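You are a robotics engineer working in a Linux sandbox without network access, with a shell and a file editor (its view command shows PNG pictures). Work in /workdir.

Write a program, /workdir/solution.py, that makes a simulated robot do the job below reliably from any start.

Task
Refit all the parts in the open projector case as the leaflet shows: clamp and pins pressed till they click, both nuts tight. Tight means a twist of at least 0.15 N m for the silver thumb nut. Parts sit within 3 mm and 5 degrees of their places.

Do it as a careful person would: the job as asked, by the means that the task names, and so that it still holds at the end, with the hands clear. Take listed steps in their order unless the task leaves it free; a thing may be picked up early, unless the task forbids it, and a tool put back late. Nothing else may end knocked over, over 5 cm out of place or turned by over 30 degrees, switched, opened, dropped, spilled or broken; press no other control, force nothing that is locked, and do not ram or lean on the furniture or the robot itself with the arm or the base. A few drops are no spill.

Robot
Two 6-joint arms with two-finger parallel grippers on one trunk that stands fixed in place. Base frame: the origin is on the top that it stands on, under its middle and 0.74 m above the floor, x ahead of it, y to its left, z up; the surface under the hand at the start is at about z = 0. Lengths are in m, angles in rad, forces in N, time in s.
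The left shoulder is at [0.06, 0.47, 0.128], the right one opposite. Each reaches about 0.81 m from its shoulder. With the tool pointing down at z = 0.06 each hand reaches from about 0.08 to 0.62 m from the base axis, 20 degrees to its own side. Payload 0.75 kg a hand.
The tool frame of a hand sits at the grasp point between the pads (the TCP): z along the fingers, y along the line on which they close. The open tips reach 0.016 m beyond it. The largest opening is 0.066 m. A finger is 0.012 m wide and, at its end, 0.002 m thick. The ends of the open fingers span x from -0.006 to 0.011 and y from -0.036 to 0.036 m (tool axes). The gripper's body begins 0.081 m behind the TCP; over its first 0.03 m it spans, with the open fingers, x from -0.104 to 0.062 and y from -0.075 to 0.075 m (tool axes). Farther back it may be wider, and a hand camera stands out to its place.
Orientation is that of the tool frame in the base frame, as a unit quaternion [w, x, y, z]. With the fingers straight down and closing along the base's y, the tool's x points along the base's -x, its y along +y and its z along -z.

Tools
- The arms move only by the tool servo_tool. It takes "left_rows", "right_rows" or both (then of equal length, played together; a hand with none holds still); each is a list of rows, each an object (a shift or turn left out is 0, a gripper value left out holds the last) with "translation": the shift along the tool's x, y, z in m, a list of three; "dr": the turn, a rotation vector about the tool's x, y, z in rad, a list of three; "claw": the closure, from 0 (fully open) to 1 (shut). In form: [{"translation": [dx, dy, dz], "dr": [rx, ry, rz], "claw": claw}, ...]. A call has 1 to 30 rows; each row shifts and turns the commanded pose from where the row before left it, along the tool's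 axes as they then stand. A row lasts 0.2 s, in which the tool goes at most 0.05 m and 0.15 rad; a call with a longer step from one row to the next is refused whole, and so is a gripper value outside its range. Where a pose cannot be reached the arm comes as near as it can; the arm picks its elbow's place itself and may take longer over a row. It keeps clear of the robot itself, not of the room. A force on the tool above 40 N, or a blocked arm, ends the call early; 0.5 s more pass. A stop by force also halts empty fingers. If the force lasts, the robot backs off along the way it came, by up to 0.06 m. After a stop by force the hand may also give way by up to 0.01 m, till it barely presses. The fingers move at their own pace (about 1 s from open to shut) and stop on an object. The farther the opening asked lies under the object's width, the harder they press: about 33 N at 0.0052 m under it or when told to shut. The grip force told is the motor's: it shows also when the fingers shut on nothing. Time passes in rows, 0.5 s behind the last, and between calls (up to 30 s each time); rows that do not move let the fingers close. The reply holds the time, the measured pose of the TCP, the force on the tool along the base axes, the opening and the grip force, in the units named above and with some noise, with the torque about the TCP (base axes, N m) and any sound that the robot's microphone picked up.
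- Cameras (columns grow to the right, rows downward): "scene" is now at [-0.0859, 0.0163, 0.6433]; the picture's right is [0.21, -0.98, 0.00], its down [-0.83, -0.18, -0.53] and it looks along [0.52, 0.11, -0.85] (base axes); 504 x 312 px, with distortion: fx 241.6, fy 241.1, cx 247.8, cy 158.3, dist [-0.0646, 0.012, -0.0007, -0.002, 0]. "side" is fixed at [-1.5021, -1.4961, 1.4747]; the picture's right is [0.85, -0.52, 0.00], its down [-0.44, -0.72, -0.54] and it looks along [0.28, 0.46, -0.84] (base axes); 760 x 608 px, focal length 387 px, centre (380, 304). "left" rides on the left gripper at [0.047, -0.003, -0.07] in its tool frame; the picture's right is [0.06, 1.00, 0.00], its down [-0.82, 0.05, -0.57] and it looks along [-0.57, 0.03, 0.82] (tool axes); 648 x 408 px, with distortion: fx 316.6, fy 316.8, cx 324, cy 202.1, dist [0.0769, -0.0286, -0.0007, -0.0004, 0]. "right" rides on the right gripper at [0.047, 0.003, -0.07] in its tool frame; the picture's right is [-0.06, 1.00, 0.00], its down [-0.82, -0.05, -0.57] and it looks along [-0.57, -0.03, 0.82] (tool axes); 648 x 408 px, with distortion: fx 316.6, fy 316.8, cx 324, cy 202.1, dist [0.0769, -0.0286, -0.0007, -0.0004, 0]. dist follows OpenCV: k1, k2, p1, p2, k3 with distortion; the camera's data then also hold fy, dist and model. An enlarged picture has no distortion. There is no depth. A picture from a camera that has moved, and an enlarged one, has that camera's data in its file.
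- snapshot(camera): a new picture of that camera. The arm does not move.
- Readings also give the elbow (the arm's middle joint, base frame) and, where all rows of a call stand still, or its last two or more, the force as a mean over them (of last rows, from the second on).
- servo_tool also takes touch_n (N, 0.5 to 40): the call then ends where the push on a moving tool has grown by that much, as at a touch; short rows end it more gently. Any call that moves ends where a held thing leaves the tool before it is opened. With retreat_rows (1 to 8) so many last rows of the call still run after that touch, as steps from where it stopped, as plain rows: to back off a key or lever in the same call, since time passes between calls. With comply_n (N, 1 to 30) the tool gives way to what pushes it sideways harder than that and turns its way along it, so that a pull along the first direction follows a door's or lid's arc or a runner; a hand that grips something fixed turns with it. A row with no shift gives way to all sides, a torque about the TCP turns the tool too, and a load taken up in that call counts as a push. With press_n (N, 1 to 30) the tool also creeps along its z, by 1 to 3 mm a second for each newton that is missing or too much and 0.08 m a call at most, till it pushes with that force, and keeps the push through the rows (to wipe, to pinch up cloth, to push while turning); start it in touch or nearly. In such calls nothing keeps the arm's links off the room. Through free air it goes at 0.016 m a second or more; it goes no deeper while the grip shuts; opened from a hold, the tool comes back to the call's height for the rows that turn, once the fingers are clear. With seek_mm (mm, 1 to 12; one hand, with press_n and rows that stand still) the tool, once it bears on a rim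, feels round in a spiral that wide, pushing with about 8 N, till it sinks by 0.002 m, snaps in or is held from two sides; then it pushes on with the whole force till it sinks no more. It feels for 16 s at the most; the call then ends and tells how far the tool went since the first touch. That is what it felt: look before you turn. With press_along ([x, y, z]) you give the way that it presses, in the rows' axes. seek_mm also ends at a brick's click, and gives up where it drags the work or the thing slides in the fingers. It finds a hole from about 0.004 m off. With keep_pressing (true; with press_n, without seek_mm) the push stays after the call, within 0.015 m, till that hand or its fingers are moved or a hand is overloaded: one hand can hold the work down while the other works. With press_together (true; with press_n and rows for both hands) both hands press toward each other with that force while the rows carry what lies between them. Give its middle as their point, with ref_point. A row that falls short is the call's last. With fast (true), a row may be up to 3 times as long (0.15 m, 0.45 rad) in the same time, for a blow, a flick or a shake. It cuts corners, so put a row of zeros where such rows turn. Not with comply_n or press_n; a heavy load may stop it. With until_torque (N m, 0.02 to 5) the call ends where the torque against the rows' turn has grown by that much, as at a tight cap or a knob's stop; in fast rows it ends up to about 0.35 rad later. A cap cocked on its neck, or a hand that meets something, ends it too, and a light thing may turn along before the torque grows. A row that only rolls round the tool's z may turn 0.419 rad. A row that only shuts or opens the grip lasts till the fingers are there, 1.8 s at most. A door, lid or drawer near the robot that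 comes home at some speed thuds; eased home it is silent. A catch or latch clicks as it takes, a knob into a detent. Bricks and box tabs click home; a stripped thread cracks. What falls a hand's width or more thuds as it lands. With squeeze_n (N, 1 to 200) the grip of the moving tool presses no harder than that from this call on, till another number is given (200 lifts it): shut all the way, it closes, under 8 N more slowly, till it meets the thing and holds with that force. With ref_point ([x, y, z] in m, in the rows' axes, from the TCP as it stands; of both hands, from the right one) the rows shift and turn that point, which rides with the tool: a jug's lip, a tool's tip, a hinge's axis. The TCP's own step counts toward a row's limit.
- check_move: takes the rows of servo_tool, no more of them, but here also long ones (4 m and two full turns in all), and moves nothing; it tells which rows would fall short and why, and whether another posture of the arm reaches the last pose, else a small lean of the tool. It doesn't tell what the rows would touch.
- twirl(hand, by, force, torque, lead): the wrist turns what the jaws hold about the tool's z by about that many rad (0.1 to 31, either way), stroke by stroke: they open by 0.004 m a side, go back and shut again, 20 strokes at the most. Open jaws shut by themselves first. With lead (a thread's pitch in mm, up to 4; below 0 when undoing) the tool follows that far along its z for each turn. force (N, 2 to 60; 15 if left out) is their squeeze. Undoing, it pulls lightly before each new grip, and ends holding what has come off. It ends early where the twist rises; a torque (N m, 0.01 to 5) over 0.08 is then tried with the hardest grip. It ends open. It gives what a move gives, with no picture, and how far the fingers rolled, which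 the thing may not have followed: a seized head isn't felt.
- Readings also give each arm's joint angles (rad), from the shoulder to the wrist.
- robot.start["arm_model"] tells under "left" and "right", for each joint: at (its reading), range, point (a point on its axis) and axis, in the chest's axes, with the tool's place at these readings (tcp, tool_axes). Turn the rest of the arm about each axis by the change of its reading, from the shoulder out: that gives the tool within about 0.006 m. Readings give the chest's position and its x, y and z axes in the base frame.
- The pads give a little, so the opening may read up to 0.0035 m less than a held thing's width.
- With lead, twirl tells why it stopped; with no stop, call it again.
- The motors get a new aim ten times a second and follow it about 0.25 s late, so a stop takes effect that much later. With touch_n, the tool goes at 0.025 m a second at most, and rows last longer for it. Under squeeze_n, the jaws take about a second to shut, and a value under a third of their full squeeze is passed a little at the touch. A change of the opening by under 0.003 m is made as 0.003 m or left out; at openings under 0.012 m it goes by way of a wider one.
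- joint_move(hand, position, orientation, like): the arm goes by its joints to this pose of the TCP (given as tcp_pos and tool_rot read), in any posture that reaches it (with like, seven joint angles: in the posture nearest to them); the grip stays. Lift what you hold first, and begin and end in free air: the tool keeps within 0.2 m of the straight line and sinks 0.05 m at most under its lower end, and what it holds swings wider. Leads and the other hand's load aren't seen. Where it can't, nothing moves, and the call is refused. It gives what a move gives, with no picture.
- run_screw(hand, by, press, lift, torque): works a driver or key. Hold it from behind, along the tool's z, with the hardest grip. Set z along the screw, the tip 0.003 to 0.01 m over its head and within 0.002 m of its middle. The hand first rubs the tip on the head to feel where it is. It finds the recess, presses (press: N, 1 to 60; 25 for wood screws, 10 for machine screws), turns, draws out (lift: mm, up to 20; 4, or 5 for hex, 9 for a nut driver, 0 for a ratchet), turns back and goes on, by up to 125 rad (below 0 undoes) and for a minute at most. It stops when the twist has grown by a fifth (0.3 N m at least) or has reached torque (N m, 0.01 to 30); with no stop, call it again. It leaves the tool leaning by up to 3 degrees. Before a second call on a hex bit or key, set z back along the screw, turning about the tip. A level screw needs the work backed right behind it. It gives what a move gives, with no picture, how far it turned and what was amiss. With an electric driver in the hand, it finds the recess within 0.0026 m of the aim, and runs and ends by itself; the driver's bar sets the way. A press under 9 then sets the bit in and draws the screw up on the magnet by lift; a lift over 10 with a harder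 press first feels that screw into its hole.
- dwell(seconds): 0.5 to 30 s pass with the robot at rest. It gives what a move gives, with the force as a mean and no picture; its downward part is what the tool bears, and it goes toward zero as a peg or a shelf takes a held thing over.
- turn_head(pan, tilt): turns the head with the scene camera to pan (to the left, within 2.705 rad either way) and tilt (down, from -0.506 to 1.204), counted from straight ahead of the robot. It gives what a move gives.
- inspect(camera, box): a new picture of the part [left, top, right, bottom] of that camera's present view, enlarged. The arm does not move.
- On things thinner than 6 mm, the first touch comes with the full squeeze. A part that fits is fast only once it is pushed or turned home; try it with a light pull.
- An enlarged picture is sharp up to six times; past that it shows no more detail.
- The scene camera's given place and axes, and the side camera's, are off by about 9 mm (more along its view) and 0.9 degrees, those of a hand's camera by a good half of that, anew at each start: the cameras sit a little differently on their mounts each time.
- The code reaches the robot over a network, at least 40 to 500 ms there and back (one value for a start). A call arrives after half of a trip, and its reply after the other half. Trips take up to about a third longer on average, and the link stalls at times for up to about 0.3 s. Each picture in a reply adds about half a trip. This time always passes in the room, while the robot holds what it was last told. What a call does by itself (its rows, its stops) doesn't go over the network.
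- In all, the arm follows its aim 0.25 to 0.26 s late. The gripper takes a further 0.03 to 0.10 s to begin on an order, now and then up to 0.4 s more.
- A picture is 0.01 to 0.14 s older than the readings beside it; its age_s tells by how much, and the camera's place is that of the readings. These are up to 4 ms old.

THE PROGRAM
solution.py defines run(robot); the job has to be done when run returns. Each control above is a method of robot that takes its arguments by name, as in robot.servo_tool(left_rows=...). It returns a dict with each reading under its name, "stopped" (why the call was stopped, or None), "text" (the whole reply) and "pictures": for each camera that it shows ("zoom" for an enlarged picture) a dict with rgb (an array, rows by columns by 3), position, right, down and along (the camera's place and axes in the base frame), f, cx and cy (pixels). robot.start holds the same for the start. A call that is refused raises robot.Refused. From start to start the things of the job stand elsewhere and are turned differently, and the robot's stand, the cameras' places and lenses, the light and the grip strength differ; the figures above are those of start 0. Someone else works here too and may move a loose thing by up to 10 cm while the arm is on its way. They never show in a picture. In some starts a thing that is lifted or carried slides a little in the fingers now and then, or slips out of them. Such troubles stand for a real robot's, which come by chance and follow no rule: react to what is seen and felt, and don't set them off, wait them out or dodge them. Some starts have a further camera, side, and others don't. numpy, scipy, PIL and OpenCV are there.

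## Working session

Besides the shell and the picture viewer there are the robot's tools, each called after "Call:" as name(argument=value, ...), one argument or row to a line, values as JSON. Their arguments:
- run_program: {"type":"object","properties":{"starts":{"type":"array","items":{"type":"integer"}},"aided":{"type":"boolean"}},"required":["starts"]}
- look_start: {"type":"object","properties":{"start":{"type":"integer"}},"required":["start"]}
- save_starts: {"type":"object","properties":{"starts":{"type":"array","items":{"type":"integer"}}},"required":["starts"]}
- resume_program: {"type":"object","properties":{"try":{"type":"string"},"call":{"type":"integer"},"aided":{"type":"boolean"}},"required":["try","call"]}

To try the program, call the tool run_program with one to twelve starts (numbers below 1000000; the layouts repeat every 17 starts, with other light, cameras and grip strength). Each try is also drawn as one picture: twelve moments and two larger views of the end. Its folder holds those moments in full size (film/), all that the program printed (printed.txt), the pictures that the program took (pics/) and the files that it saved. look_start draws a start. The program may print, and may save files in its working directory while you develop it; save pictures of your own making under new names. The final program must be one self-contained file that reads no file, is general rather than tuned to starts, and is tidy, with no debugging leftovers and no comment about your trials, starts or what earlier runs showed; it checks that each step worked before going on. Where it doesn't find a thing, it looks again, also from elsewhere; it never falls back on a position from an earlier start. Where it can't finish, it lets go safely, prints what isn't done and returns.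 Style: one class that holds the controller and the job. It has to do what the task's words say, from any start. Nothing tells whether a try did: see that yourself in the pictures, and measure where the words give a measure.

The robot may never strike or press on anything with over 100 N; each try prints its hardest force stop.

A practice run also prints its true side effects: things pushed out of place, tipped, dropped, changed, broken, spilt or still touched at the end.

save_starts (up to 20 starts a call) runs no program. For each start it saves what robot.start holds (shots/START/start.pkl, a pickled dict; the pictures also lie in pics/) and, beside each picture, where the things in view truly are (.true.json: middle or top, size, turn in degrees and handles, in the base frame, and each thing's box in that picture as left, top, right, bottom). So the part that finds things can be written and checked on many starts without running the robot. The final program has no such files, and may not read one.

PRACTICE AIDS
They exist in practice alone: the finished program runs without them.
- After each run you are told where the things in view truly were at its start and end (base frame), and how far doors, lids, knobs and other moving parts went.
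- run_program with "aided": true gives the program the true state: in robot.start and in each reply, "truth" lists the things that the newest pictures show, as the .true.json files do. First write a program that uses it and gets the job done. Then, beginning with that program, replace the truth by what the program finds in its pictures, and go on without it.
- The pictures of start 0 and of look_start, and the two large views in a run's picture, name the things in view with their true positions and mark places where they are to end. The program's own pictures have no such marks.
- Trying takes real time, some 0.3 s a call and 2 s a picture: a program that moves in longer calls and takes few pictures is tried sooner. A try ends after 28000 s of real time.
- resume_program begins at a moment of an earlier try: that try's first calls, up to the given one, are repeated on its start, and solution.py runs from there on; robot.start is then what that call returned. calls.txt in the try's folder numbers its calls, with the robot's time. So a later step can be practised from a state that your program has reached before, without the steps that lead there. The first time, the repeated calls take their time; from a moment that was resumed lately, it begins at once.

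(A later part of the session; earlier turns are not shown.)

```bash
cd /workdir/dev; cat job2.py
```

```text
    # ------------------------------------------------------------ keeping clear

    def obstacles(self, without=(), arm=None):
        """Points on all things that lie or stand about, and on an arm if one is given. They are set a little
        low, so that the fingertips may come close to what a part lies on."""
        things = [self.case, self.leaflet, self.rack, self.mat, *self.fixtures]
        clouds = [apply(thing.T, thing.cloud) for thing in things if thing.T is not None] + [self.strange, self.trunk]
        held = [each.part for each in self.arms]
        clouds += [apply(part.T, part.kind.cloud) for part in self.parts
                   if part.T is not None and part not in without and (part not in held or arm and part is arm.part)]
        if arm:
            clouds += [apply(T, limb.cloud) for limb, T in self.limbs(arm, arm.q)[:3]]
            clouds.append(apply(tool_at(arm, arm.q), self.hand_cloud(arm.gap)))
        points = np.concatenate(clouds) - (0, 0, 2)
        return points[points[:, 2] > 0].astype(np.float32)

    def hand_cloud(self, gap):
        finger = self.finger.cloud + (0, gap / 2, 0)
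        return np.r_[finger, finger * (1, -1, 1), self.palm.cloud]

    def hand_room(self, T, gap, points, most):
        """How far a hand at T stays from points; its body is given more room than its fingers."""
        local = apply(inverse(T), within(points, apply(T, self.palm.box), most + 6))
        most = distance(self.palm.solid, local, most + 6) - 6
        local[:, 1] = np.abs(local[:, 1]) - gap / 2
        return distance(self.finger.solid, local, most) if most > 0 else most

    def open_room(self, corners):
        """How far points stay from the table and the walls."""
        return min([corners[:, 2].min() + 2] + [offset - 5 - (corners @ normal).max() for normal, offset in self.walls])

    def room(self, arm, q, gap, points, most, load=False):
        """How far an arm with these joint readings, and its load if asked for, stays from everything."""
        limbs = self.limbs(arm, q)
        T, finger = limbs[3][1], self.finger.model.corners + (0, gap / 2, 0)
        most = min(most, self.open_room(apply(T, np.r_[finger, finger * (1, -1, 1), self.palm.model.corners])))
        if most > 0:
            most = self.hand_room(T, gap, points, most)
        if most > 0:
            most = self.hand_room(T, gap, np.concatenate([apply(F, limb.cloud) for limb, F in limbs[:2]]), most)
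        bodies = [(limb.model, limb.solid, F) for limb, F in limbs[1:3]]
        if load and arm.part:
            bodies.append((arm.part.kind.model, arm.part.kind.solid, T @ arm.hold))
        for model, solid, F in bodies:
            if most > 0:
                corners = apply(F, model.corners)
                near = within(points, corners, most)
                if model is arm.limbs[1].model:
                    near = near[near[:, 2] > 85]
                most = distance(solid, apply(inverse(F), near), min(most, self.open_room(corners)))
        return most

    def reach(self, arm, T, near=None, margin=0.1):
        """Joint readings for a tool pose that the arm can take with ease, or None."""
        q = readings_for(arm, T, near)
        if q is None or (q < arm.limits[:, 0] + margin).any() or (q > arm.limits[:, 1] - margin).any():
            return None
        return q if q[2] > 0.3 + 2 * margin and q[4] > 0.15 + 2 * margin else None

    def way(self, arm, goal):
        """Joint readings along a free way to the goal."""
        points = self.obstacles(arm=self.other(arm))

        def room(q):
            return self.room(arm, q, arm.gap, points, 18, load=True)

        def span(a, b):
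            return np.linalg.norm((b - a) * (480, 480, 380, 200, 240, 130))

        def free(a, b):
            length = span(a, b)
            ends, count = (0.7 * room(a) - 1, 0.7 * room(b) - 1), int(length / 22) + 2
            shares = sorted(np.arange(1, count) / count, key=lambda s: abs(s - 0.5))
            return all(room(a + (b - a) * s) >= min(16, ends[0] + 0.08 * s * length, ends[1] + 0.08 * (1 - s) * length)
                       for s in shares)

        def higher(q, lift):
            T = tool_at(arm, q)
            inward = unit((arm.shoulder - T[:3, 3]) * (1, 1, 0))
            options = [self.reach(arm, shift(*(Z + pull * inward) * lift) @ T, q, 0.03) for pull in (0, 0.5, 1.2)]
            return max([option for option in options if option is not None] + [q], key=room)

        def grown(tree, q):
            """Joins joint readings to one of the chains in a tree, and gives the longer chain or None."""
            chains = sorted(tree, key=lambda chain: span(chain[-1], q) + 0.5 * sum(map(span, chain, chain[1:])))
            chain = next((chain + [q] for chain in chains[:3] if free(chain[-1], q)), None)
            tree += [chain] * bool(chain)
            return chain

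        def shortened(stops):
            if len(stops) < 3:
                return stops[1:]
            k = next((k for k in range(len(stops) - 1, 1, -1) if free(stops[0], stops[k])), 1)
            return [stops[k]] + shortened(stops[k:])

        if free(arm.q, goal):
            return [goal]
        trees = [[arm.q]], [[goal]]
        for lift in (30, 60, 100, 160):
            out, home = grown(trees[0], higher(arm.q, lift)), grown(trees[1], higher(goal, lift))
            if out and home and free(out[-1], home[-1]):
                return out[1:] + home[::-1]
        for attempt in range(900):
            near = trees[attempt % 2][self.random.integers(len(trees[attempt % 2]))][-1]
            q = near + (goal - arm.q) * self.random.uniform(0, 0.6) * (-1) ** attempt
            q = q + self.random.normal(0, (0.3, 0.3, 0.3, 0.2, 0.3, 0.8)) * self.random.uniform(0.2, 1.3)
            q = self.reach(arm, tool_at(arm, q), q)
            if q is not None and room(q) >= 16:
                out, home = (grown(tree, q) for tree in trees)
                if out and home:
                    return shortened(out + home[-2::-1])
        raise Trouble(f'the {arm.hand} arm finds no free way')

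    # ------------------------------------------------------------ moving

    def run_through(self, arm, path, free=True, **options):
        """Plays one row for each of the joint readings in a path. The command leads each joint by its friction
        and its sag; both are learnt from the moves that end in free air."""
        commands, start, turning, before = [arm.command], arm.q, arm.q, arm.sense
        for q in path:
            moving = np.abs(q - turning) > np.where((q - turning) * arm.sense > 0, 0, 0.0014)
            arm.sense, turning = np.where(moving, np.sign(q - turning), arm.sense), np.where(moving, q, turning)
            aim = np.clip(turning - arm.sag + arm.friction * arm.sense, *arm.limits.T)
            commands.append(links(arm, aim)[5])
        rows = []
        for a, b in zip(commands, commands[1:]):
            step = step_of(inverse(a) @ b)
            count = int(max(np.linalg.norm(step[:3]) / 49, np.linalg.norm(step[3:]) / 0.147)) + 1
            part_turn = rotation_of(step[3:] / count)
            rows += [{'translation': (np.linalg.matrix_power(part_turn.T, k) @ step[:3] / count / 1000).tolist(),
                      'dr': (step[3:] / count).tolist()} for k in range(count)]
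        arm.command = commands[-1]
        for first in range(0, len(rows), 30):
            reply = self.servo(arm, rows[first:first + 30], **options)
        if free:
            small, reversed_ = np.abs(turning - start).max() < 0.15, before * arm.sense < 0
            if small:
                arm.reversals = np.minimum(arm.reversals + reversed_, 12)
                overshoot = (arm.q - turning) * arm.sense * reversed_
                arm.friction = np.clip(arm.friction - overshoot / (arm.reversals + 4), 0.3 * FRICTION, 2.2 * FRICTION)
            arm.sag = arm.sag + (arm.q - aim + arm.friction * arm.sense - arm.sag) * (0.7 if small else 1)
            arm.sag = np.clip(arm.sag, SAG - 0.07, SAG + 0.07)
        return reply

    def relax(self, arm):
        """Takes the lead off an arm's command, so that the joints do not creep on while it stands."""
        arm.sense = np.zeros(6)
        self.run_through(arm, [arm.q], free=False)

    def servo(self, arm, rows, **options):
        reply = self.call('servo_tool', **{f'{arm.hand}_rows': rows}, **options)
        if reply['stopped']:
            self.lose_track(arm)
            if not ('until_torque' in options and ('torque' in reply['stopped'] or 'twist' in reply['stopped'])):
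                trouble = Overload if 'passed its limit' in reply['stopped'] else Trouble
                raise trouble(f'the {arm.hand} arm was stopped: {reply["stopped"]}')
        return reply

    def roll(self, arm, by, pace, **options):
        """Turns the last joint alone, to the right as seen along the fingers."""
        count = int(abs(by) / pace) + 1
        for first in range(0, count, 30):
            rows = [{'dr': [0.0, 0.0, float(by / count)]}] * min(30, count - first)
            arm.command = arm.command @ turn('z', np.degrees(by / count * len(rows)))
            reply = self.servo(arm, rows, **options)
            if reply['stopped']:
                break
        return reply

    def bear_down(self, arm, T, force, point):
        """Presses straight down with a point of the tool, which stays over its place at T. Each joint's command
        leads by what its share of the load needs, so that no force goes sideways."""
        q = self.reach(arm, shift(0, 0, -self.miss(arm, T, point)[2]) @ T, arm.q, 0)
        if q is None:
            raise Trouble(f'the {arm.hand} arm cannot press here')
        push = -force * T[2, :3]
        torques = jacobian(arm, q).T @ np.r_[push, np.cross(point, push)] / 1000
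        return self.run_through(arm, [q + torques / STIFFNESS], free=False)

    def lose_track(self, arm):
        """After a call that has set the arm's command by itself."""
        arm.command, arm.sag, arm.sense = links(arm, arm.q)[5], np.zeros(6), np.zeros(6)

    def regain_track(self, arm):
        """Sets the arm's command outright, for rows only add to it, and one that falls short leaves it unknown."""
        T = links(arm, arm.q - SAG)[5]
        try:
            self.call('joint_move', hand=arm.hand, position=(T[:3, 3] / 1000).tolist(), like=arm.angles,
                      orientation=np.roll(Rotation.from_matrix(T[:3, :3]).as_quat(), 1).tolist())
            arm.command, arm.sag, arm.sense = T, SAG.copy(), np.zeros(6)
        except self.robot.Refused:
            pass

    def travel(self, arm, goal):
        """Takes an arm through free air to joint readings."""
        if goal is None:
            raise Trouble(f'the {arm.hand} arm cannot reach there')
        self.regain_track(arm)
        stops = [arm.q] + self.way(arm, goal)
        dense = np.concatenate([np.linspace(a, b, 24, endpoint=False) for a, b in zip(stops, stops[1:])] + [[goal]])
        poses = [links(arm, q)[5] for q in dense]
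        lengths = [max(np.linalg.norm(a[:3, 3] - b[:3, 3]), 5.4 * angle(a, b)) + 1e-6 for a, b in zip(poses, poses[1:])]
        along = np.r_[0, np.cumsum(lengths)]
        self.run_through(arm, np.array([np.interp(paced(along[-1], 42), along, joint) for joint in dense.T]).T)
        if np.abs(arm.q - goal).max() > 0.14:
            raise Trouble(f'the {arm.hand} arm has fallen short')

    def slide(self, arm, T, pace=7.0, free=True, early=0.6, **options):
        """Takes the tool to T in a straight line; what it has to do sideways is done in the early share of it."""
        start = tool_at(arm, arm.q)
        way, twist = T[:3, 3] - start[:3, 3], vector_of(start[:3, :3].T @ T[:3, :3])
        length, q, path = max(np.linalg.norm(way), 200 * np.linalg.norm(twist), 0.1), arm.q, []
        main = max((Z, T[:3, 2]), key=lambda axis: abs(way @ axis))
        for share in paced(length, pace) / length:
            soon = min(1.0, share / early)
            place = start[:3, 3] + way * soon + main * (way @ main) * (share - soon)
            q = self.reach(arm, pose(start[:3, :3] @ rotation_of(twist * soon), place), q, 0.0)
            if q is None:
                raise Trouble(f'the {arm.hand} arm cannot go on in a line')
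            path.append(q)
        return self.run_through(arm, path, free, **options)

    def miss(self, arm, T, point=TIP):
        """How far a point of the tool is from where it would be with the tool at T."""
        return apply(T, point) - apply(tool_at(arm, arm.q), point)

    def settle(self, arm, T, tolerance, point=TIP, pace=7.0):
        """Takes the tool to T through free air, till a point of it is that near sideways."""
        self.slide(arm, T, pace)
        for _ in range(4):
            miss = self.miss(arm, T, point)
            if np.hypot(*miss[:2]) < tolerance and abs(miss[2]) < 4:
                return
            self.slide(arm, shift(0, 0, -miss[2] if abs(miss[2]) < 4 else 0) @ T, pace)

    def open_to(self, arm, gap):
        if abs(gap - arm.gap) > 1.5:
            self.servo(arm, [{'claw': float(np.clip(1 - gap / OPEN, 0, 1))}])

    def parking(self, arm):
        return self.reach(arm, shift(300, np.sign(arm.shoulder[1]) * 435, 300) @ DOWN)

    def park(self, arm):
        if np.abs(arm.q - self.parking(arm)).max() > 0.15:
            self.travel(arm, self.parking(arm))

    # ------------------------------------------------------------ getting to know the arms

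    def calibrate_arm(self, arm):
        """Learns where a hand's camera sits, from its fingers, and the arm's errors, from views of the case."""
        self.park(self.other(arm))
        points, views = self.obstacles(arm=self.other(arm)), []
        for _ in range(2500):
            q = self.viewpoint(arm, apply(self.case.T, (*self.random.uniform(-90, 90, 2), 0)), (170, 480), 50)
            if q is not None and len(views) < 60 and self.case_in_sight(arm, q) > 0.55 \
                    and self.room(arm, q, OPEN, points, 55) >= 55:
                views.append(q)
        mounted = False
        while views and not (mounted and len(arm.sightings) >= 11):
            weight = np.linalg.inv(spread(0.6, 0.15))
            gains = [np.linalg.slogdet(np.eye(6) + weight @ H @ arm.covariance @ H.T)[1]
                     - 0.25 * np.abs(q - arm.q).sum() for q in views for H in [camera_slopes(arm, q)[1]]]
            self.travel(arm, views.pop(int(np.argmax(gains))))
            mounted = mounted or self.sight_fingers(arm)
            self.sight_case(self.hand_view(arm))
        if not mounted or len(arm.sightings) < 6:
            raise Trouble(f'the {arm.hand} camera does not make out the case')
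        arm.foot.T = nudge(arm.errors[12:18]) @ shift(*arm.shoulder[:2], 0)

    def viewpoint(self, arm, target, distances, slant):
        """Joint readings from which the hand's camera looks at a point, chosen at random; None if out of reach."""
        lean = self.random.uniform(-slant, slant, 2) * (0.7, 1)
        R = turn('z', self.random.uniform(0, 360)) @ DOWN @ turn('y', lean[1] + 12) @ turn('x', lean[0])
        camera = R @ mount_of(arm)
        eye = target - self.random.uniform(*distances) * camera[:3, :3] @ unit((0, -0.2, 1))
        return self.reach(arm, shift(*(eye - camera[:3, 3])) @ R)

    def case_in_sight(self, arm, q):
        """The share of the case that lies in the view of the hand's camera."""
        p = apply(inverse(tool_at(arm, q) @ mount_of(arm)) @ self.case.T, self.case.cloud[::40])
        return np.mean((np.abs(p[:, 0]) < 0.95 * p[:, 2]) & (np.abs(p[:, 1] + 0.1 * p[:, 2]) < 0.5 * p[:, 2]))

    def sight_fingers(self, arm):
        """Learns where a hand's camera sits from two views of its fingers. Tells whether they were made out."""
        views, models = [], []
        for gap in (36, 60):
            self.open_to(arm, gap)
            views.append(self.snap(arm.hand, arm.mount))
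            models.append(build(mirrored(moved(finger_shape(-30)[:3], shift(0, arm.gap / 2, 0)), 'y'), 0.4))
        self.open_to(arm, OPEN)
        steps = np.array(list(itertools.product(*[np.arange(-14, 14.1, 1.4)] * 2, range(-27, 28, 3))))
        starts = [arm.mount @ shift(*-step) @ inverse(arm.mount) for step in search_eye(views, models, steps)[:8]]
        pairs = [[fit([view], model, T, spread(10, 0.7), (10, 6, 4, 3), expected=np.eye(4), rough=0.1)
                  for view, model in zip(views, models)] for T in starts]
        fits = max(pairs, key=lambda pair: sum(found.score for found in pair))
        if min(found.score for found in fits) < 0.42:
            return False
        for found in fits:
            A = adjoint(inverse(arm.mount) @ found.T)
            arm.sightings.append((None, inverse(found.T) @ arm.mount,
                                  A @ found.covariance @ A.T + spread((0.2, 0.2, 0.7), 0.3)))
        calibrate(arm)
        return True

    def sight_case(self, view):
        """Fits the case in a hand's view and learns from it. Gives the case's pose as that arm has it, or None."""
        arm, model, T = view.arm, self.case.model, self.case.T
        under, H = self.drawing(view, [self.case]), camera_slopes(arm, arm.q)[1]
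        A = adjoint(inverse(T) @ view.T)
        covariance = A @ (H @ arm.covariance @ H.T + spread(0.8, 0.3)) @ A.T
        line = outline(view, model, T, under, gap=20)
        if len(line.uv) < 20:
            return None
        J = slopes(view, T, line.points, line.across)
        doubt, tries = np.sqrt(np.mean(((J @ covariance) * J).sum(1))), [T]
        if doubt > 5:
            rests = [shift(0, 0, z) @ T @ turn('z', a) for z in (-16, 0, 16) for a in range(-8, 9, 2)]
            middle = pixels(view, apply(T, [model.middle]))
            tries += [guess for _, guess in search(view, model, rests, middle, min(3 * doubt, 90))[:3]]
        found = max((fit([view], model, guess, covariance, (16, 10, 6, 4) if doubt > 5 else (10, 5, 4), [under], T, 5)
                     for guess in tries), key=lambda f: f.score)
        if found.score < 0.42:
            return None
        A, seen = adjoint(inverse(view.T) @ found.T), inverse(found.T) @ view.T
        arm.sightings.append((arm.q, T @ seen, A @ found.covariance @ A.T + spread(0.35, 0.12)))
        calibrate(arm)
        view.T = tool_at(arm, arm.q) @ mount_of(arm)
        return view.T @ inverse(seen)
```

```bash
cd /workdir/dev; cat job3.py; cp final_a.py ../solution.py
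```

```text
    # ------------------------------------------------------------ planning

    def grasps(self, kind, steps):
        """The ways to hold a kind of part, each with the tool's pose in the part's frame. The hand comes from so many
        directions around each grip's line."""
        if steps not in kind.grasps:
            grasps, turns = kind.grasps.setdefault(steps, []), np.array(kind.symmetries)
            for (middle, axis, width, past, cost), k, side in itertools.product(kind.grips, range(steps), (1, -1)):
                along = rotation_of(axis * k * 2 * np.pi / steps) @ (Y if axis is Z else -Z)
                R = np.c_[np.cross(side * axis, along), side * axis, along]
                T = pose(R, middle + past * along - R @ (TIP * (0, 1, 1) if kind.fixing == 'thread' else TIP))
                if any(np.abs(turns @ T - other.T).max((1, 2)).min() < 0.1 for other in grasps):
                    continue
                if all(self.hand_room(T @ shift(0, 0, -back), width + 2.5, kind.cloud, 1) > 0.3 for back in (0, 9, 20)):
                    grasps.append(Thing(T=T, middle=np.array(middle, float), axis=axis, width=width, cost=cost))
        return kind.grasps[steps]

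    def stance(self, arm, grasp, poses, points, taking, lift=HOVER):
        """The best way for an arm to take a part from, or leave it in, one of several poses; None if there is none."""
        options = []
        for P in poses:
            T = P @ grasp.T
            q = self.reach(arm, T) if T[2, 2] < -0.52 and abs(T[2, 1]) < 0.5 else None
            if q is not None:
                cost = 7 * (1 + T[2, 2]) + 5 * T[2, 1] ** 2 + 4 * max(0, 0.9 - q[2]) + 0.04 * q[5] ** 2
                options.append((cost, P, T, q))
        best = None
        for cost, P, T, q in sorted(options, key=lambda option: option[0]):
            if best and cost + 1 > best.cost:
                break
            backs = [T @ shift(0, 0, -back) for back in (14, 32, HOVER)] if taking else []
            ups = [shift(0, 0, up) @ T for up in (10, 24, 42, lift)]
            joints = [self.reach(arm, each, q, 0.06) for each in backs + ups]
            if any(each is None for each in joints):
                continue
            for slack in (15, 8) if taking else (7,):
                gap, room = float(np.clip(grasp.width + slack, 13, OPEN)), 12
                for each in [q] + joints:
                    room = self.room(arm, each, gap, points, room) if room > 1.5 else room
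                total = cost + grasp.cost + 12 / max(room, 0.1) + 1.5 * (taking and slack < 15)
                if not taking:
                    total += 2 * (1 - min(1, 3 * self.case_in_sight(arm, joints[1])))
                if room > 1.5 and (best is None or total < best.cost):
                    best = Record(cost=total, arm=arm, grasp=grasp, P=P, T=T, gap=gap, lift=lift)
        return best

    def seat(self, arm, grasp, part, points):
        """The best stance for putting a part in its place."""
        if part.kind.fixing == 'thread' and abs(grasp.T[2, 2]) < 0.985:
            return None
        place = self.case.T @ part.place
        cloud = apply(place, part.kind.cloud)
        lift = max(within(points, np.r_[cloud, cloud + 70 * Z], 12)[:, 2].max() + 12 - cloud[:, 2].min(), 42)
        step = self.stance(arm, grasp, [place @ S for S in part.kind.symmetries], points, False, lift)
        if step and part.kind.fixing:
            step.cost += 40 * (1 + step.T[2, 2])
        return step

    def free_spots(self, part, points):
        """A few places to put a part down: where both arms get at it, and near to where it is."""
        grid = np.array(list(itertools.product(range(100, 600, 15), range(-330, 560, 15), [0])), float)
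        room = cKDTree(thinned(points[points[:, 2] < 90], 4)[:, :2]).query(grid[:, :2])[0]
        room -= np.linalg.norm(np.ptp(apply(part.kind.rests[0], part.kind.model.corners), axis=0)[:2]) / 2
        cramp = 250 / np.clip(room, 0.1, 45) + 1e4 * ((room < 3) | ~self.on_table(grid, 90))
        far = np.max([np.linalg.norm(grid[:, :2] - arm.shoulder[:2], axis=1) for arm in self.arms], axis=0)
        spots = []
        for cost in [np.maximum(far, 520) / 3] * 4 + [np.linalg.norm(grid - part.T[:3, 3], axis=1) / 6]:
            taken = sum(1e4 * (np.linalg.norm(grid - spot, axis=1) < 45) for spot in spots)
            if (cramp + taken).min() < 1e4:
                spots.append(grid[(cost + cramp + taken).argmin()])
        return spots

    def laying(self, arm, grasp, kind, spot, points):
        """The best stance for putting a part down at a spot."""
        rest = shift(*-apply(kind.rests[0], kind.model.middle) * (1, 1, 0)) @ kind.rests[0]
        S = min(kind.symmetries, key=lambda S: (rest @ S @ grasp.T)[2, 2])
        poses = [shift(*spot) @ turn('z', a) @ rest @ S for a in range(0, 360, 30)]
        return self.stance(arm, grasp, poses, points, False)

    def shedding(self, arm, points):
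        """A stance for putting the held part down just as it hangs; None if there is none."""
        lowest = apply(DOWN, np.r_[apply(arm.hold, arm.part.kind.model.corners), [TIP]])[:, 2].min()
        poses = [shift(*spot - lowest * Z) @ turn('z', a) @ DOWN @ arm.hold
                 for spot in self.free_spots(arm.part, points) for a in range(0, 360, 45)]
        step = self.stance(arm, self.held(arm), poses, points, False)
        if step:
            step.action = self.put_down
        return step

    def meeting(self, giver, grasp, other, kind, points):
        """The best way for the other arm to take a part over, with the grasp `other`; None if there is none."""
        taker, gaps = self.other(giver), [float(np.clip(g.width + 11, 13, OPEN)) for g in (grasp, other)]
        options = sorted(kind.symmetries, key=lambda S: abs(grasp.T[:3, 2] @ S[:3, :3] @ other.T[:3, 2] + 0.2))
        for S in options[:12]:
            tools, room = (grasp.T, S @ other.T), 7
            if tools[0][:3, 2] @ tools[1][:3, 2] > 0.1:
                continue
            for k, back in itertools.product((1, 0), (0, 12, 30)):
                still = apply(tools[1 - k], self.hand_cloud((other, grasp)[k].width))
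                room = self.hand_room(tools[k] @ shift(0, 0, -back), gaps[k], still, room) if room > 2 else room
            if room <= 2:
                continue
            left, right = (T[:3, 2] for T in tools[::1 if giver is self.arms[0] else -1])
            across = unit(right - left)
            up = -unit(left + right) if left @ right > -0.99 else tools[0][:3, 0]
            facing = pose(np.array([np.cross(across, up), across, up])) @ shift(*-(tools[0] + tools[1])[:3, 3] / 2)
            for cost, place in self.meeting_places():
                P = place @ facing
                joints = [self.reach(arm, P @ T @ shift(0, 0, -back), margin=0.13)
                          for arm, T in zip((giver, taker), tools) for back in (0, HOVER)]
                if all(q is not None for q in joints) and all(self.room(arm, q, OPEN, points, 22) >= 22 for arm, q in
                                                              zip((giver, giver, taker, taker), joints)):
                    return Record(cost=cost + other.cost + 14 / room, arm=taker, grasp=other, P=P @ S, gap=gaps[1],
                                  T=P @ tools[1], giving=P @ tools[0], release=gaps[0])
        return None

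    def meeting_places(self):
        """Where two hands may meet, the best first: low, and not over the case."""
        places = []
        for x, y, z, pitch in itertools.product((200, 280, 360), (0, -70, 70), (95, 150), (0, 30, -30, 60, -60)):
            outside = (np.abs(apply(inverse(self.case.T), (x, y, 0)))[:2] - (160, 118)).max()
            cost = z / 80 + abs(y) / 150 + abs(pitch) / 40 + max(0, 45 - outside) / 25
            places.append((cost, shift(x, y, z) @ turn('y', pitch)))
        return sorted(places, key=lambda place: place[0])

    def shifts(self, part, points):
        """The moves over the table that take a part to more open or nearer ground, the best first."""
        cloud, middle, tree = apply(part.T, part.kind.cloud), apply(part.T, part.kind.model.middle), cKDTree(points)

        def room(move):
            return tree.query(cloud + move, distance_upper_bound=30)[0].min()

        def drawback(move):
            far = min(np.linalg.norm((middle + move - arm.shoulder)[:2]) for arm in self.arms)
            return max(far - 560, 0) / 8 + 150 / np.clip(room(move), 1, 30)

        def graspable(move, yaw):
            T = shift(*middle + move) @ turn('z', yaw) @ shift(*-middle) @ part.T
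            return any(self.stance(arm, grasp, [T @ S for S in part.kind.symmetries], points, True)
                       for arm in self.arms for grasp in self.grasps(part.kind, 16))

        moves = [length * turn('z', a)[:3, 0] for a in range(0, 360, 20) for length in (40, 70, 100)]
        moves = [move for move in moves if self.on_table(middle + move, 60) and drawback(move) < drawback(0) - 2
                 and all(room(move * share / 12) >= min(4, 0.8 * room(0)) for share in range(1, 12))]
        return sorted(moves, key=lambda move: (-sum(graspable(move, yaw) for yaw in (-25, 0, 25)), drawback(move)))

    def pinches(self, T, cloud):
        """Poses near T in which the open hand comes down around some of the points and gets them when it shuts."""
        poses = [shift(*short * unit(T[:3, 2] * (-1, -1, 0)) + up * Z) @ T @ shift(0, side, 0)
                 for side in (0, -15, 15, -30, 30) for short in (-6, 2, 12, 24) for up in (0, 3, 6)]
        return [each for each in poses if self.hand_room(each @ shift(0, 0, -7), 2, cloud, 1) < 0
                and all(self.hand_room(shift(0, 0, up) @ each, OPEN, cloud, 3) >= 3 for up in (0, 10, 25))]

    def shifting(self, part, points):
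        """A way to move a part that cannot be grasped where it lies: pinched anyhow, or else pushed by the shut
        fingers. None if there is none."""
        cloud, middle, stances = apply(part.T, part.kind.cloud), apply(part.T, part.kind.model.middle), []
        over = shift(0, 0, cloud[:, 2].max() + 30)

        def clear(arm, gap, *poses):
            joints = (self.reach(arm, T, margin=0.06) for T in poses)
            return all(q is not None and self.room(arm, q, gap, points, 3) >= 3 for q in joints)

        for tilt, arm in itertools.product((1, 25, 40, 45, 48, 51, 54), self.arms):
            heading = np.degrees(np.arctan2(*(middle - arm.shoulder)[1::-1]))
            T = turn('z', heading) @ turn('y', -tilt) @ DOWN @ shift(*-TIP)
            T = shift(*middle[:2], self.support(middle) + 4 - apply(T, self.finger.model.corners)[:, 2].min()) @ T
            if clear(arm, 40, over @ T):
                stances.append((arm, T, [P for P in self.pinches(T, cloud) if clear(arm, OPEN, P, over @ P)][:1]))
        for move in self.shifts(part, points) if stances else ():
            ways = [(arm, T, OPEN, start, start) for arm, T, starts in stances for start in starts]
            for arm, T, _ in stances:
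                behind = [shift(*-back * unit(move)) @ T for back in range(0, 90, 3)]
                rooms = np.array([self.hand_room(each, 0, cloud, 8) for each in behind[:-1]])
                start, touch = (behind[np.flatnonzero(rooms < least).max(initial=0) + 1] for least in (8, 0))
                ways.append((arm, T, 0, start, touch))
            for arm, T, gap, start, touch in ways:
                end = shift(*move) @ touch
                if clear(arm, gap, start, over @ start, shift(*move / 2) @ touch, end, over @ end):
                    return Record(action=self.shift_aside, arm=arm, T=T, gap=gap, start=start, end=end, over=over)
        return None

    def plan(self, part):
        """The next step with a part; None if there is none."""
        points = self.obstacles([part])
        holder = next((arm for arm in self.arms if arm.part is part), None)
        if holder:
            step = self.shedding(holder, points) if holder.mishaps > 1 else None
            if step:
                return step
            step = self.seat(holder, self.held(holder), part, points)
            if step:
                step.action = self.fit_in
                return step
        for steps in (32,) if part.kind.fixing == 'click' else (16, 32):
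            step = self.route(part, holder, self.grasps(part.kind, steps), points)
            if step:
                return step
        return self.shedding(holder, points) if holder else self.shifting(part, points)

    def held(self, arm):
        """The grasp with which an arm holds its part."""
        return Thing(T=inverse(arm.hold), width=arm.width, cost=0)

    def route(self, part, holder, grasps, points):
        """The first of the cheapest steps that bring a part into a grasp in which it can be fitted, or None."""
        kind, states = part.kind, list(itertools.product(self.arms, grasps))
        seats = {state: self.seat(*state, part, points) for state in states}
        if not any(seats.values()):
            return None
        least = min(seat.cost for seat in seats.values() if seat)
        spots, queue, order, closed = self.free_spots(part, points), [], itertools.count(), set()

        def offer(cost, state, first, action=None, check=None):
            rest = seats[state].cost if seats.get(state) else least + 3 + 9 * (len(state) == 2)
            heapq.heappush(queue, (cost + rest + 2 * bool(check), next(order), cost, state, first, action, check))

        lying_at = {('start',): part.T}
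        offer(0, (holder, self.held(holder)) if holder else ('start',), None)
        while queue:
            _, _, cost, state, first, action, check = heapq.heappop(queue)
            if state in closed:
                continue
            if check:
                step = check()
                if step:
                    step.action = action
                    lying_at.setdefault(state, step.P)
                    offer(cost + step.cost, state, first or step)
                continue
            closed.add(state)
            if seats.get(state):
                return first
            if len(state) == 1:
                poses = [lying_at[state] @ S for S in kind.symmetries]
                for each in states:
                    offer(cost, each, first, self.pick_up, partial(self.stance, *each, poses, points, True))
                continue
            for k, spot in enumerate(spots):
                offer(cost + 5 + k, (k,), first, self.put_down, partial(self.laying, *state, kind, spot, points))
            for grasp in grasps:
                offer(cost + 12, (self.other(state[0]), grasp), first, self.hand_over,
                      partial(self.meeting, *state, grasp, kind, points))
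        return None
```

```bash
cd /workdir/dev; sed -n 1,290p job4.py
```

```text
    # ------------------------------------------------------------ handling a part

    def look_at(self, arm, part, mm, degrees):
        """Measures a part that this arm does not hold with its camera. Tells whether it was there."""
        kind, T = part.kind, part.T
        view = self.hand_view(arm, apply(T, kind.model.corners))
        under = self.drawing(view, [part])
        covariance = upright_spread(T, mm, degrees, kind.model.middle)
        found = judge(view, kind.model, T, covariance, under, (24, 14, 8, 5, 4))
        if found.quality < 0.55:
            middle = apply(T, kind.model.middle)
            rests = [shift(*middle) @ turn('z', a) @ shift(*-middle) @ T for a in range(-24, 25, 6)]
            tries = search(view, kind.model, rests, pixels(view, [middle]), 70, 1.0)
            found = max([found] + best_fits(view, kind.model, tries, under, 2, mm, degrees), key=lambda f: f.quality)
        lies = self.other(arm).part is not part and not part.done
        if lies and kind.oblong and abs(T[2, 0]) > 0.9:
            across = found.T @ shift(*kind.model.middle) @ turn('x', 90) @ shift(*-kind.model.middle)
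            found = max(found, judge(view, kind.model, across, upright_spread(across, mm, degrees, kind.model.middle),
                                     under, (24, 14, 8, 5, 4)), key=lambda f: f.quality)
        part.quality = found.quality
        if found.quality < 0.33:
            return False
        part.T = (self.rested(view, kind, found, under) if lies else found).T
        return True

    def look_at_load(self, arm, case=None):
        """Measures how a part sits in the hand, with the hand's camera and the scene camera. It is taken to have
        kept still, or else to have slid without turning, unless the pictures clearly say otherwise."""
        part, tool = arm.part, tool_at(arm, arm.q)
        model, T = part.kind.model, tool @ arm.hold
        views = [self.hand_view(arm, apply(T, model.corners)), self.scene_view(apply(T, model.corners))]
        views[1].doubt = 1.5
        if case is not None:
            views[1].T, views[1].doubt = case @ inverse(self.case.T) @ views[1].T, 0.6
        unders = [self.drawing(view, [part]) for view in views]

        def refined(start, mm, degrees, reaches):
            A = adjoint(inverse(start) @ tool @ shift(*TIP))
            return fit(views, model, start, A @ spread(mm, degrees) @ A.T, reaches, unders, rough=0.25)

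        firm = refined(T, (0.6, 0.4, 0.6), (1, 1, 0.7), (12, 6, 4))
        slid = max((refined(shift(0, 0, -drop) @ T, (2.5, 0.5, 2.5), (1, 1.2, 0.7), (24, 14, 8, 5, 4))
                    for drop in (1, 5)), key=lambda f: f.score)
        turned = refined(T, (4, 0.5, 4), (2, 10, 1.5), (24, 14, 8, 5, 4))
        for angles in (range(-48, 49, 12), range(60, 301, 15)):
            if max(firm.score, slid.score, turned.score) < (0.55 if 0 in angles else 0.45):
                slips = [shift(0, 0, -drop) @ tool @ shift(*TIP) @ turn('y', a) @ shift(*-TIP) @ arm.hold
                         for drop in (0, 4) for a in angles]
                turned = max([turned] + [refined(slip, (4, 0.5, 4), (2, 10, 1.5), (24, 12, 6, 4)) for slip in slips],
                             key=lambda f: f.score * min(1, f.count / max(firm.count, 1)) ** 0.5)
        noise = np.clip(250 / max(firm.count, 1), 1, 3)
        found = max((firm, 0), (slid, 0.015), (turned, 0.05), key=lambda pair: pair[0].score - noise * pair[1])[0]
        arm.hold, part.T = inverse(tool) @ found.T, found.T

    def confirm(self, arm, part, point):
        """Makes sure that a part, and that point of it, are still about where they were."""
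        before = apply(part.T, point)
        if not self.look_at(arm, part, 3, 5):
            self.doubt(part)
            raise Trouble(f'the {part.name} is not where it was')
        if np.linalg.norm(apply(part.T, point) - before) > 12:
            raise Trouble(f'the {part.name} has moved')

    def close_in(self, part, step):
        """Brings the open hand around a part, looking on the way, and shuts it."""
        arm, grasp = step.arm, step.grasp
        part.T = step.P
        for back in (22, 8):
            self.confirm(arm, part, grasp.middle)
            self.settle(arm, part.T @ grasp.T @ shift(0, 0, -back), 1.2, pace=12)
        self.slide(arm, part.T @ grasp.T, 4, free=False)
        short = self.miss(arm, part.T @ grasp.T)[2]
        if abs(short) > 2:
            self.slide(arm, shift(0, 0, 0.8 * short) @ part.T @ grasp.T, 4, free=False)
        self.servo(arm, [{'claw': 1.0}])
        self.servo(arm, [{}, {}])
        if not max(grasp.width - 4.5, 0.6) < arm.gap < grasp.width + 3:
            grasp.cost += 3
            self.open_to(arm, step.gap)
            self.slide(arm, part.T @ grasp.T @ shift(0, 0, -HOVER), 12)
            self.doubt(part)
            raise Trouble(f'the fingers did not get the {part.name}')
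        hold = inverse(tool_at(arm, arm.q)) @ part.T
        middle, axis = apply(hold, grasp.middle), hold[:3, :3] @ grasp.axis
        square = pose(rotation_of(np.cross(axis, Y) * np.sign(axis[1])))
        arm.part, arm.width, arm.grip, arm.mishaps = part, grasp.width, arm.gap, 0
        arm.hold = shift(*middle * (1, 0, 1)) @ square @ shift(*-middle) @ hold

    def forget(self, part):
        part.T, part.done, part.pending = None, False, None

    def doubt(self, part, strongly=True):
        """Notes that a loose part may not be where it seemed to be."""
        if all(arm.part is not part for arm in self.arms):
            self.phantoms += [(part.kind, apply(part.T, part.kind.model.middle))] * bool(strongly)
            self.forget(part)

    def pick_up(self, part, step):
        arm = step.arm
        self.park(self.other(arm))
        self.open_to(arm, step.gap)
        self.travel(arm, self.reach(arm, step.T @ shift(0, 0, -HOVER), margin=0))
        self.close_in(part, step)
        low = tool_at(arm, arm.q)
        if self.slide(arm, shift(0, 0, HOVER) @ low, 12)[f'{arm.hand}_ft_force'][2] < -10:
            self.regain_track(arm)
            self.slide(arm, low, 5, free=False)
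            self.let_go(arm, step.gap, low @ shift(0, 0, -HOVER))
            self.doubt(part)
            raise Trouble(f'what the fingers got is too heavy for the {part.name}')
        self.check_grip(arm)
        self.look_at_load(arm)

    def holds(self, arm):
        return arm.gap > max(arm.grip - 2.5, 0.6 * arm.grip)

    def check_grip(self, arm):
        if not self.holds(arm):
            raise Trouble(f'the {arm.part.name} has slipped out')

    def let_go(self, arm, gap, away, **options):
        """Opens the hand and draws it back to the pose `away`."""
        arm.part = None
        self.open_to(arm, gap)
        self.slide(arm, away, 10, early=1, **options)

    def put_down(self, part, step):
        arm = step.arm
        self.park(self.other(arm))
        self.travel(arm, self.reach(arm, shift(0, 0, step.lift) @ step.T, margin=0))
        self.check_grip(arm)
        self.look_at_load(arm)
        T = step.P @ inverse(arm.hold)
        if arm.mishaps:
            self.settle(arm, shift(0, 0, 30) @ T, 1.5, pace=12)
            self.touch_down(arm, T)
        else:
            self.settle(arm, shift(0, 0, 7) @ T, 1.5, pace=12)
            self.slide(arm, shift(0, 0, -1.5) @ T, 3, free=False)
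        self.let_go(arm, step.gap + 6, shift(0, 0, step.lift) @ T)
        part.T = step.P
        if not self.look_at(arm, part, 2, 4):
            self.forget(part)

    def touch_down(self, arm, T):
        """Lowers the tool over T in short steps till it sinks no more."""
        heights = [np.inf] * 3
        while len(heights) < 30 and not heights[-3] - heights[-1] < 1.5:
            heights.append(-self.miss(arm, T)[2])
            self.slide(arm, shift(0, 0, heights[-1] - 4) @ T, 4, free=False)

    def shift_aside(self, part, step):
        arm, middle, before = step.arm, part.kind.model.middle, part.T
        self.park(self.other(arm))
        self.open_to(arm, 40)
        self.travel(arm, self.reach(arm, step.over @ step.T, margin=0))
        self.confirm(arm, part, middle)
        off = shift(*apply(part.T, middle) - apply(before, middle))
        self.open_to(arm, step.gap)
        self.slide(arm, step.over @ off @ step.start, 10, early=1)
        self.settle(arm, shift(0, 0, 3) @ off @ step.start, 3)
        self.forget(part)
        self.open_to(arm, 0)
        self.slide(arm, off @ step.end, 4, free=False, early=1)
        self.let_go(arm, step.gap, step.over @ off @ step.end, free=False)

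    def hand_over(self, part, step):
        taker, giver = step.arm, self.other(step.arm)
        self.park(taker)
        self.travel(giver, self.reach(giver, step.giving, margin=0))
        self.check_grip(giver)
        before = giver.hold
        self.look_at_load(giver)
        giver.hold = giver.hold @ inverse(step.giving @ before) @ step.P
        step.P = part.T = tool_at(giver, giver.q) @ giver.hold
        hover = self.reach(taker, step.P @ step.grasp.T @ shift(0, 0, -HOVER), margin=0)
        if hover is None or angle(step.P @ step.grasp.T, step.T) > 12:
            raise Trouble(f'the {part.name} has turned in the fingers')
        self.open_to(taker, step.gap)
        self.travel(taker, hover)
        self.close_in(part, step)
        self.let_go(giver, step.release, tool_at(giver, giver.q) @ shift(0, 0, -HOVER))
        self.park(giver)
        self.check_grip(taker)
        self.look_at_load(taker)

    # ------------------------------------------------------------ fitting a part in

    def take_aim(self, arm, step):
        """Measures the case and the held part. Gives the tool's pose with the part in its place."""
        self.check_grip(arm)
        case = self.sight_case(self.hand_view(arm))
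        self.look_at_load(arm, case)
        place = step.P if case is None else case @ inverse(self.case.T) @ step.P
        return place @ inverse(arm.hold)

    def fit_in(self, part, step):
        arm, kind = step.arm, part.kind
        self.park(self.other(arm))
        self.travel(arm, self.reach(arm, shift(0, 0, step.lift) @ step.T, margin=0))
        T = self.take_aim(arm, step)
        if angle(T, step.T) > 6 or np.linalg.norm(T[:3, 3] - step.T[:3, 3]) > 8:
            return
        foot = apply(arm.hold, kind.model.middle * (1, 1, 0) + kind.model.corners.min(0) * Z)
        self.settle(arm, shift(0, 0, kind.entry + 9) @ T, 1.0, foot, 10)
        for _ in range(3):
            T, self.heard = self.take_aim(arm, step), ''
            self.settle(arm, shift(0, 0, kind.entry + 3) @ T, 0.7, foot, 3)
            if self.insert(arm, T, kind, foot):
                break
            self.slide(arm, shift(0, 0, kind.entry + 9) @ T, 5)
        else:
            arm.mishaps += 1
            self.slide(arm, shift(0, 0, step.lift) @ T, 10)
            raise Trouble(f'the {part.name} does not go in')
        arm.part, part.T, home = None, step.P, -2 < self.miss(arm, T, foot)[2] < 3
        if kind.fixing == 'thread':
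            step.action, part.pending = self.screw_down, step
        else:
            part.done = True
            self.let_go(arm, step.gap, shift(0, 0, step.lift) @ tool_at(arm, arm.q))
            if not kind.fixing or (kind.fixing == 'friction' and not home and not self.push_in(arm, part)):
                self.check_place(arm, part)

    def insert(self, arm, T, kind, foot):
        """Tells whether the held part went in, with a click if it is of that kind."""
        try:
            if not self.lower(arm, T, kind, foot):
                return False
            if kind.fixing in ('click', 'friction'):
                self.press_home(arm, T, foot, kind)
        except Trouble:
            if not (kind.fixing == 'click' and self.clicked()):
                raise
        return kind.fixing != 'click' or self.clicked()

    def lower(self, arm, T, kind, foot):
        """Feels the held part into its guides with a light push, and shifts it about where it sticks too early.
        Tells whether it went in."""
        lowest, stuck, lead, centre, drift, aside = np.inf, 0, 3.2, np.zeros(3), np.zeros(3), np.zeros(3)
        for _ in range(70):
            place = -self.miss(arm, T, foot)
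            if place[2] < lowest - 0.7:
                centre = place * (1, 1, 0) if stuck > 2 else centre
                lowest, stuck = place[2], 0
            else:
                stuck += 1
            inside = place[2] < (kind.entry - 2.5 if kind.fixing else 2.5)
            if self.clicked() or place[2] < -1.5 or (inside and stuck > 1) or stuck > 22:
                return inside or self.clicked()
            drift = np.clip(drift + 0.4 * (place - centre - aside) * (1, 1, 0), -1.5, 1.5)
            aside = 0.62 * np.sqrt(max(stuck - 1, 0)) * np.array([np.cos(0.9 * stuck), np.sin(0.9 * stuck), 0])
            reply = self.slide(arm, shift(*centre + aside - drift + (place[2] - lead) * Z) @ T, 3, free=False, early=1)
            push, sunk = reply[f'{arm.hand}_ft_force'][2], place[2] + self.miss(arm, T, foot)[2]
            lead = np.clip(lead + 0.7 * (push < 3.5 and sunk < 1) - 0.7 * (push > 7 or sunk > 2.5), 3.2, 6)
        return False

    def press_home(self, arm, T, point, kind):
        """Presses down, harder whenever the tool sinks no more, till there is a click or the push is at its limit.
        Gives how high the tool then stands above T."""
        force, push, height = 6, 0, -self.miss(arm, T, point)[2]
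        with suppress(Overload):
            while force < 34 and height > -6 and not self.clicked() \
                    and push < (33 if kind.fixing == 'click' or height > 1.5 else 22):
                push = self.bear_down(arm, T, force, point)[f'{arm.hand}_ft_force'][2]
                before, height = height, -self.miss(arm, T, point)[2]
                force += (4 if push < 20 else 2) * (before - height < 0.8)
            self.bear_down(arm, T, 0, point)
        return -self.miss(arm, T, point)[2]

    def push_in(self, arm, part):
        """Pushes on the top of a part that sits tight in its guides, with the shut fingertips. Tells whether it
        then stands as low as it should."""
        case, hover = self.sight_case(self.hand_view(arm)), tool_at(arm, arm.q)
        top = apply((self.case.T if case is None else case) @ part.place, part.kind.model.corners.max(0) * Z)
        corners = self.finger.model.corners * (1, 0, 1)
        heights = apply(hover, corners)[:, 2]
        tip = corners[heights < heights.min() + 1].mean(0)
        T, self.heard = shift(*top - apply(hover, tip)) @ hover, ''
        self.open_to(arm, 0)
        self.settle(arm, shift(0, 0, 8) @ T, 0.8, tip)
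        height = self.press_home(arm, T, tip, part.kind)
        self.slide(arm, hover, 10, early=1)
        self.open_to(arm, 40)
        return abs(height) < 2.5

    def clicked(self):
        return 'snap' in self.heard or 'click' in self.heard
```

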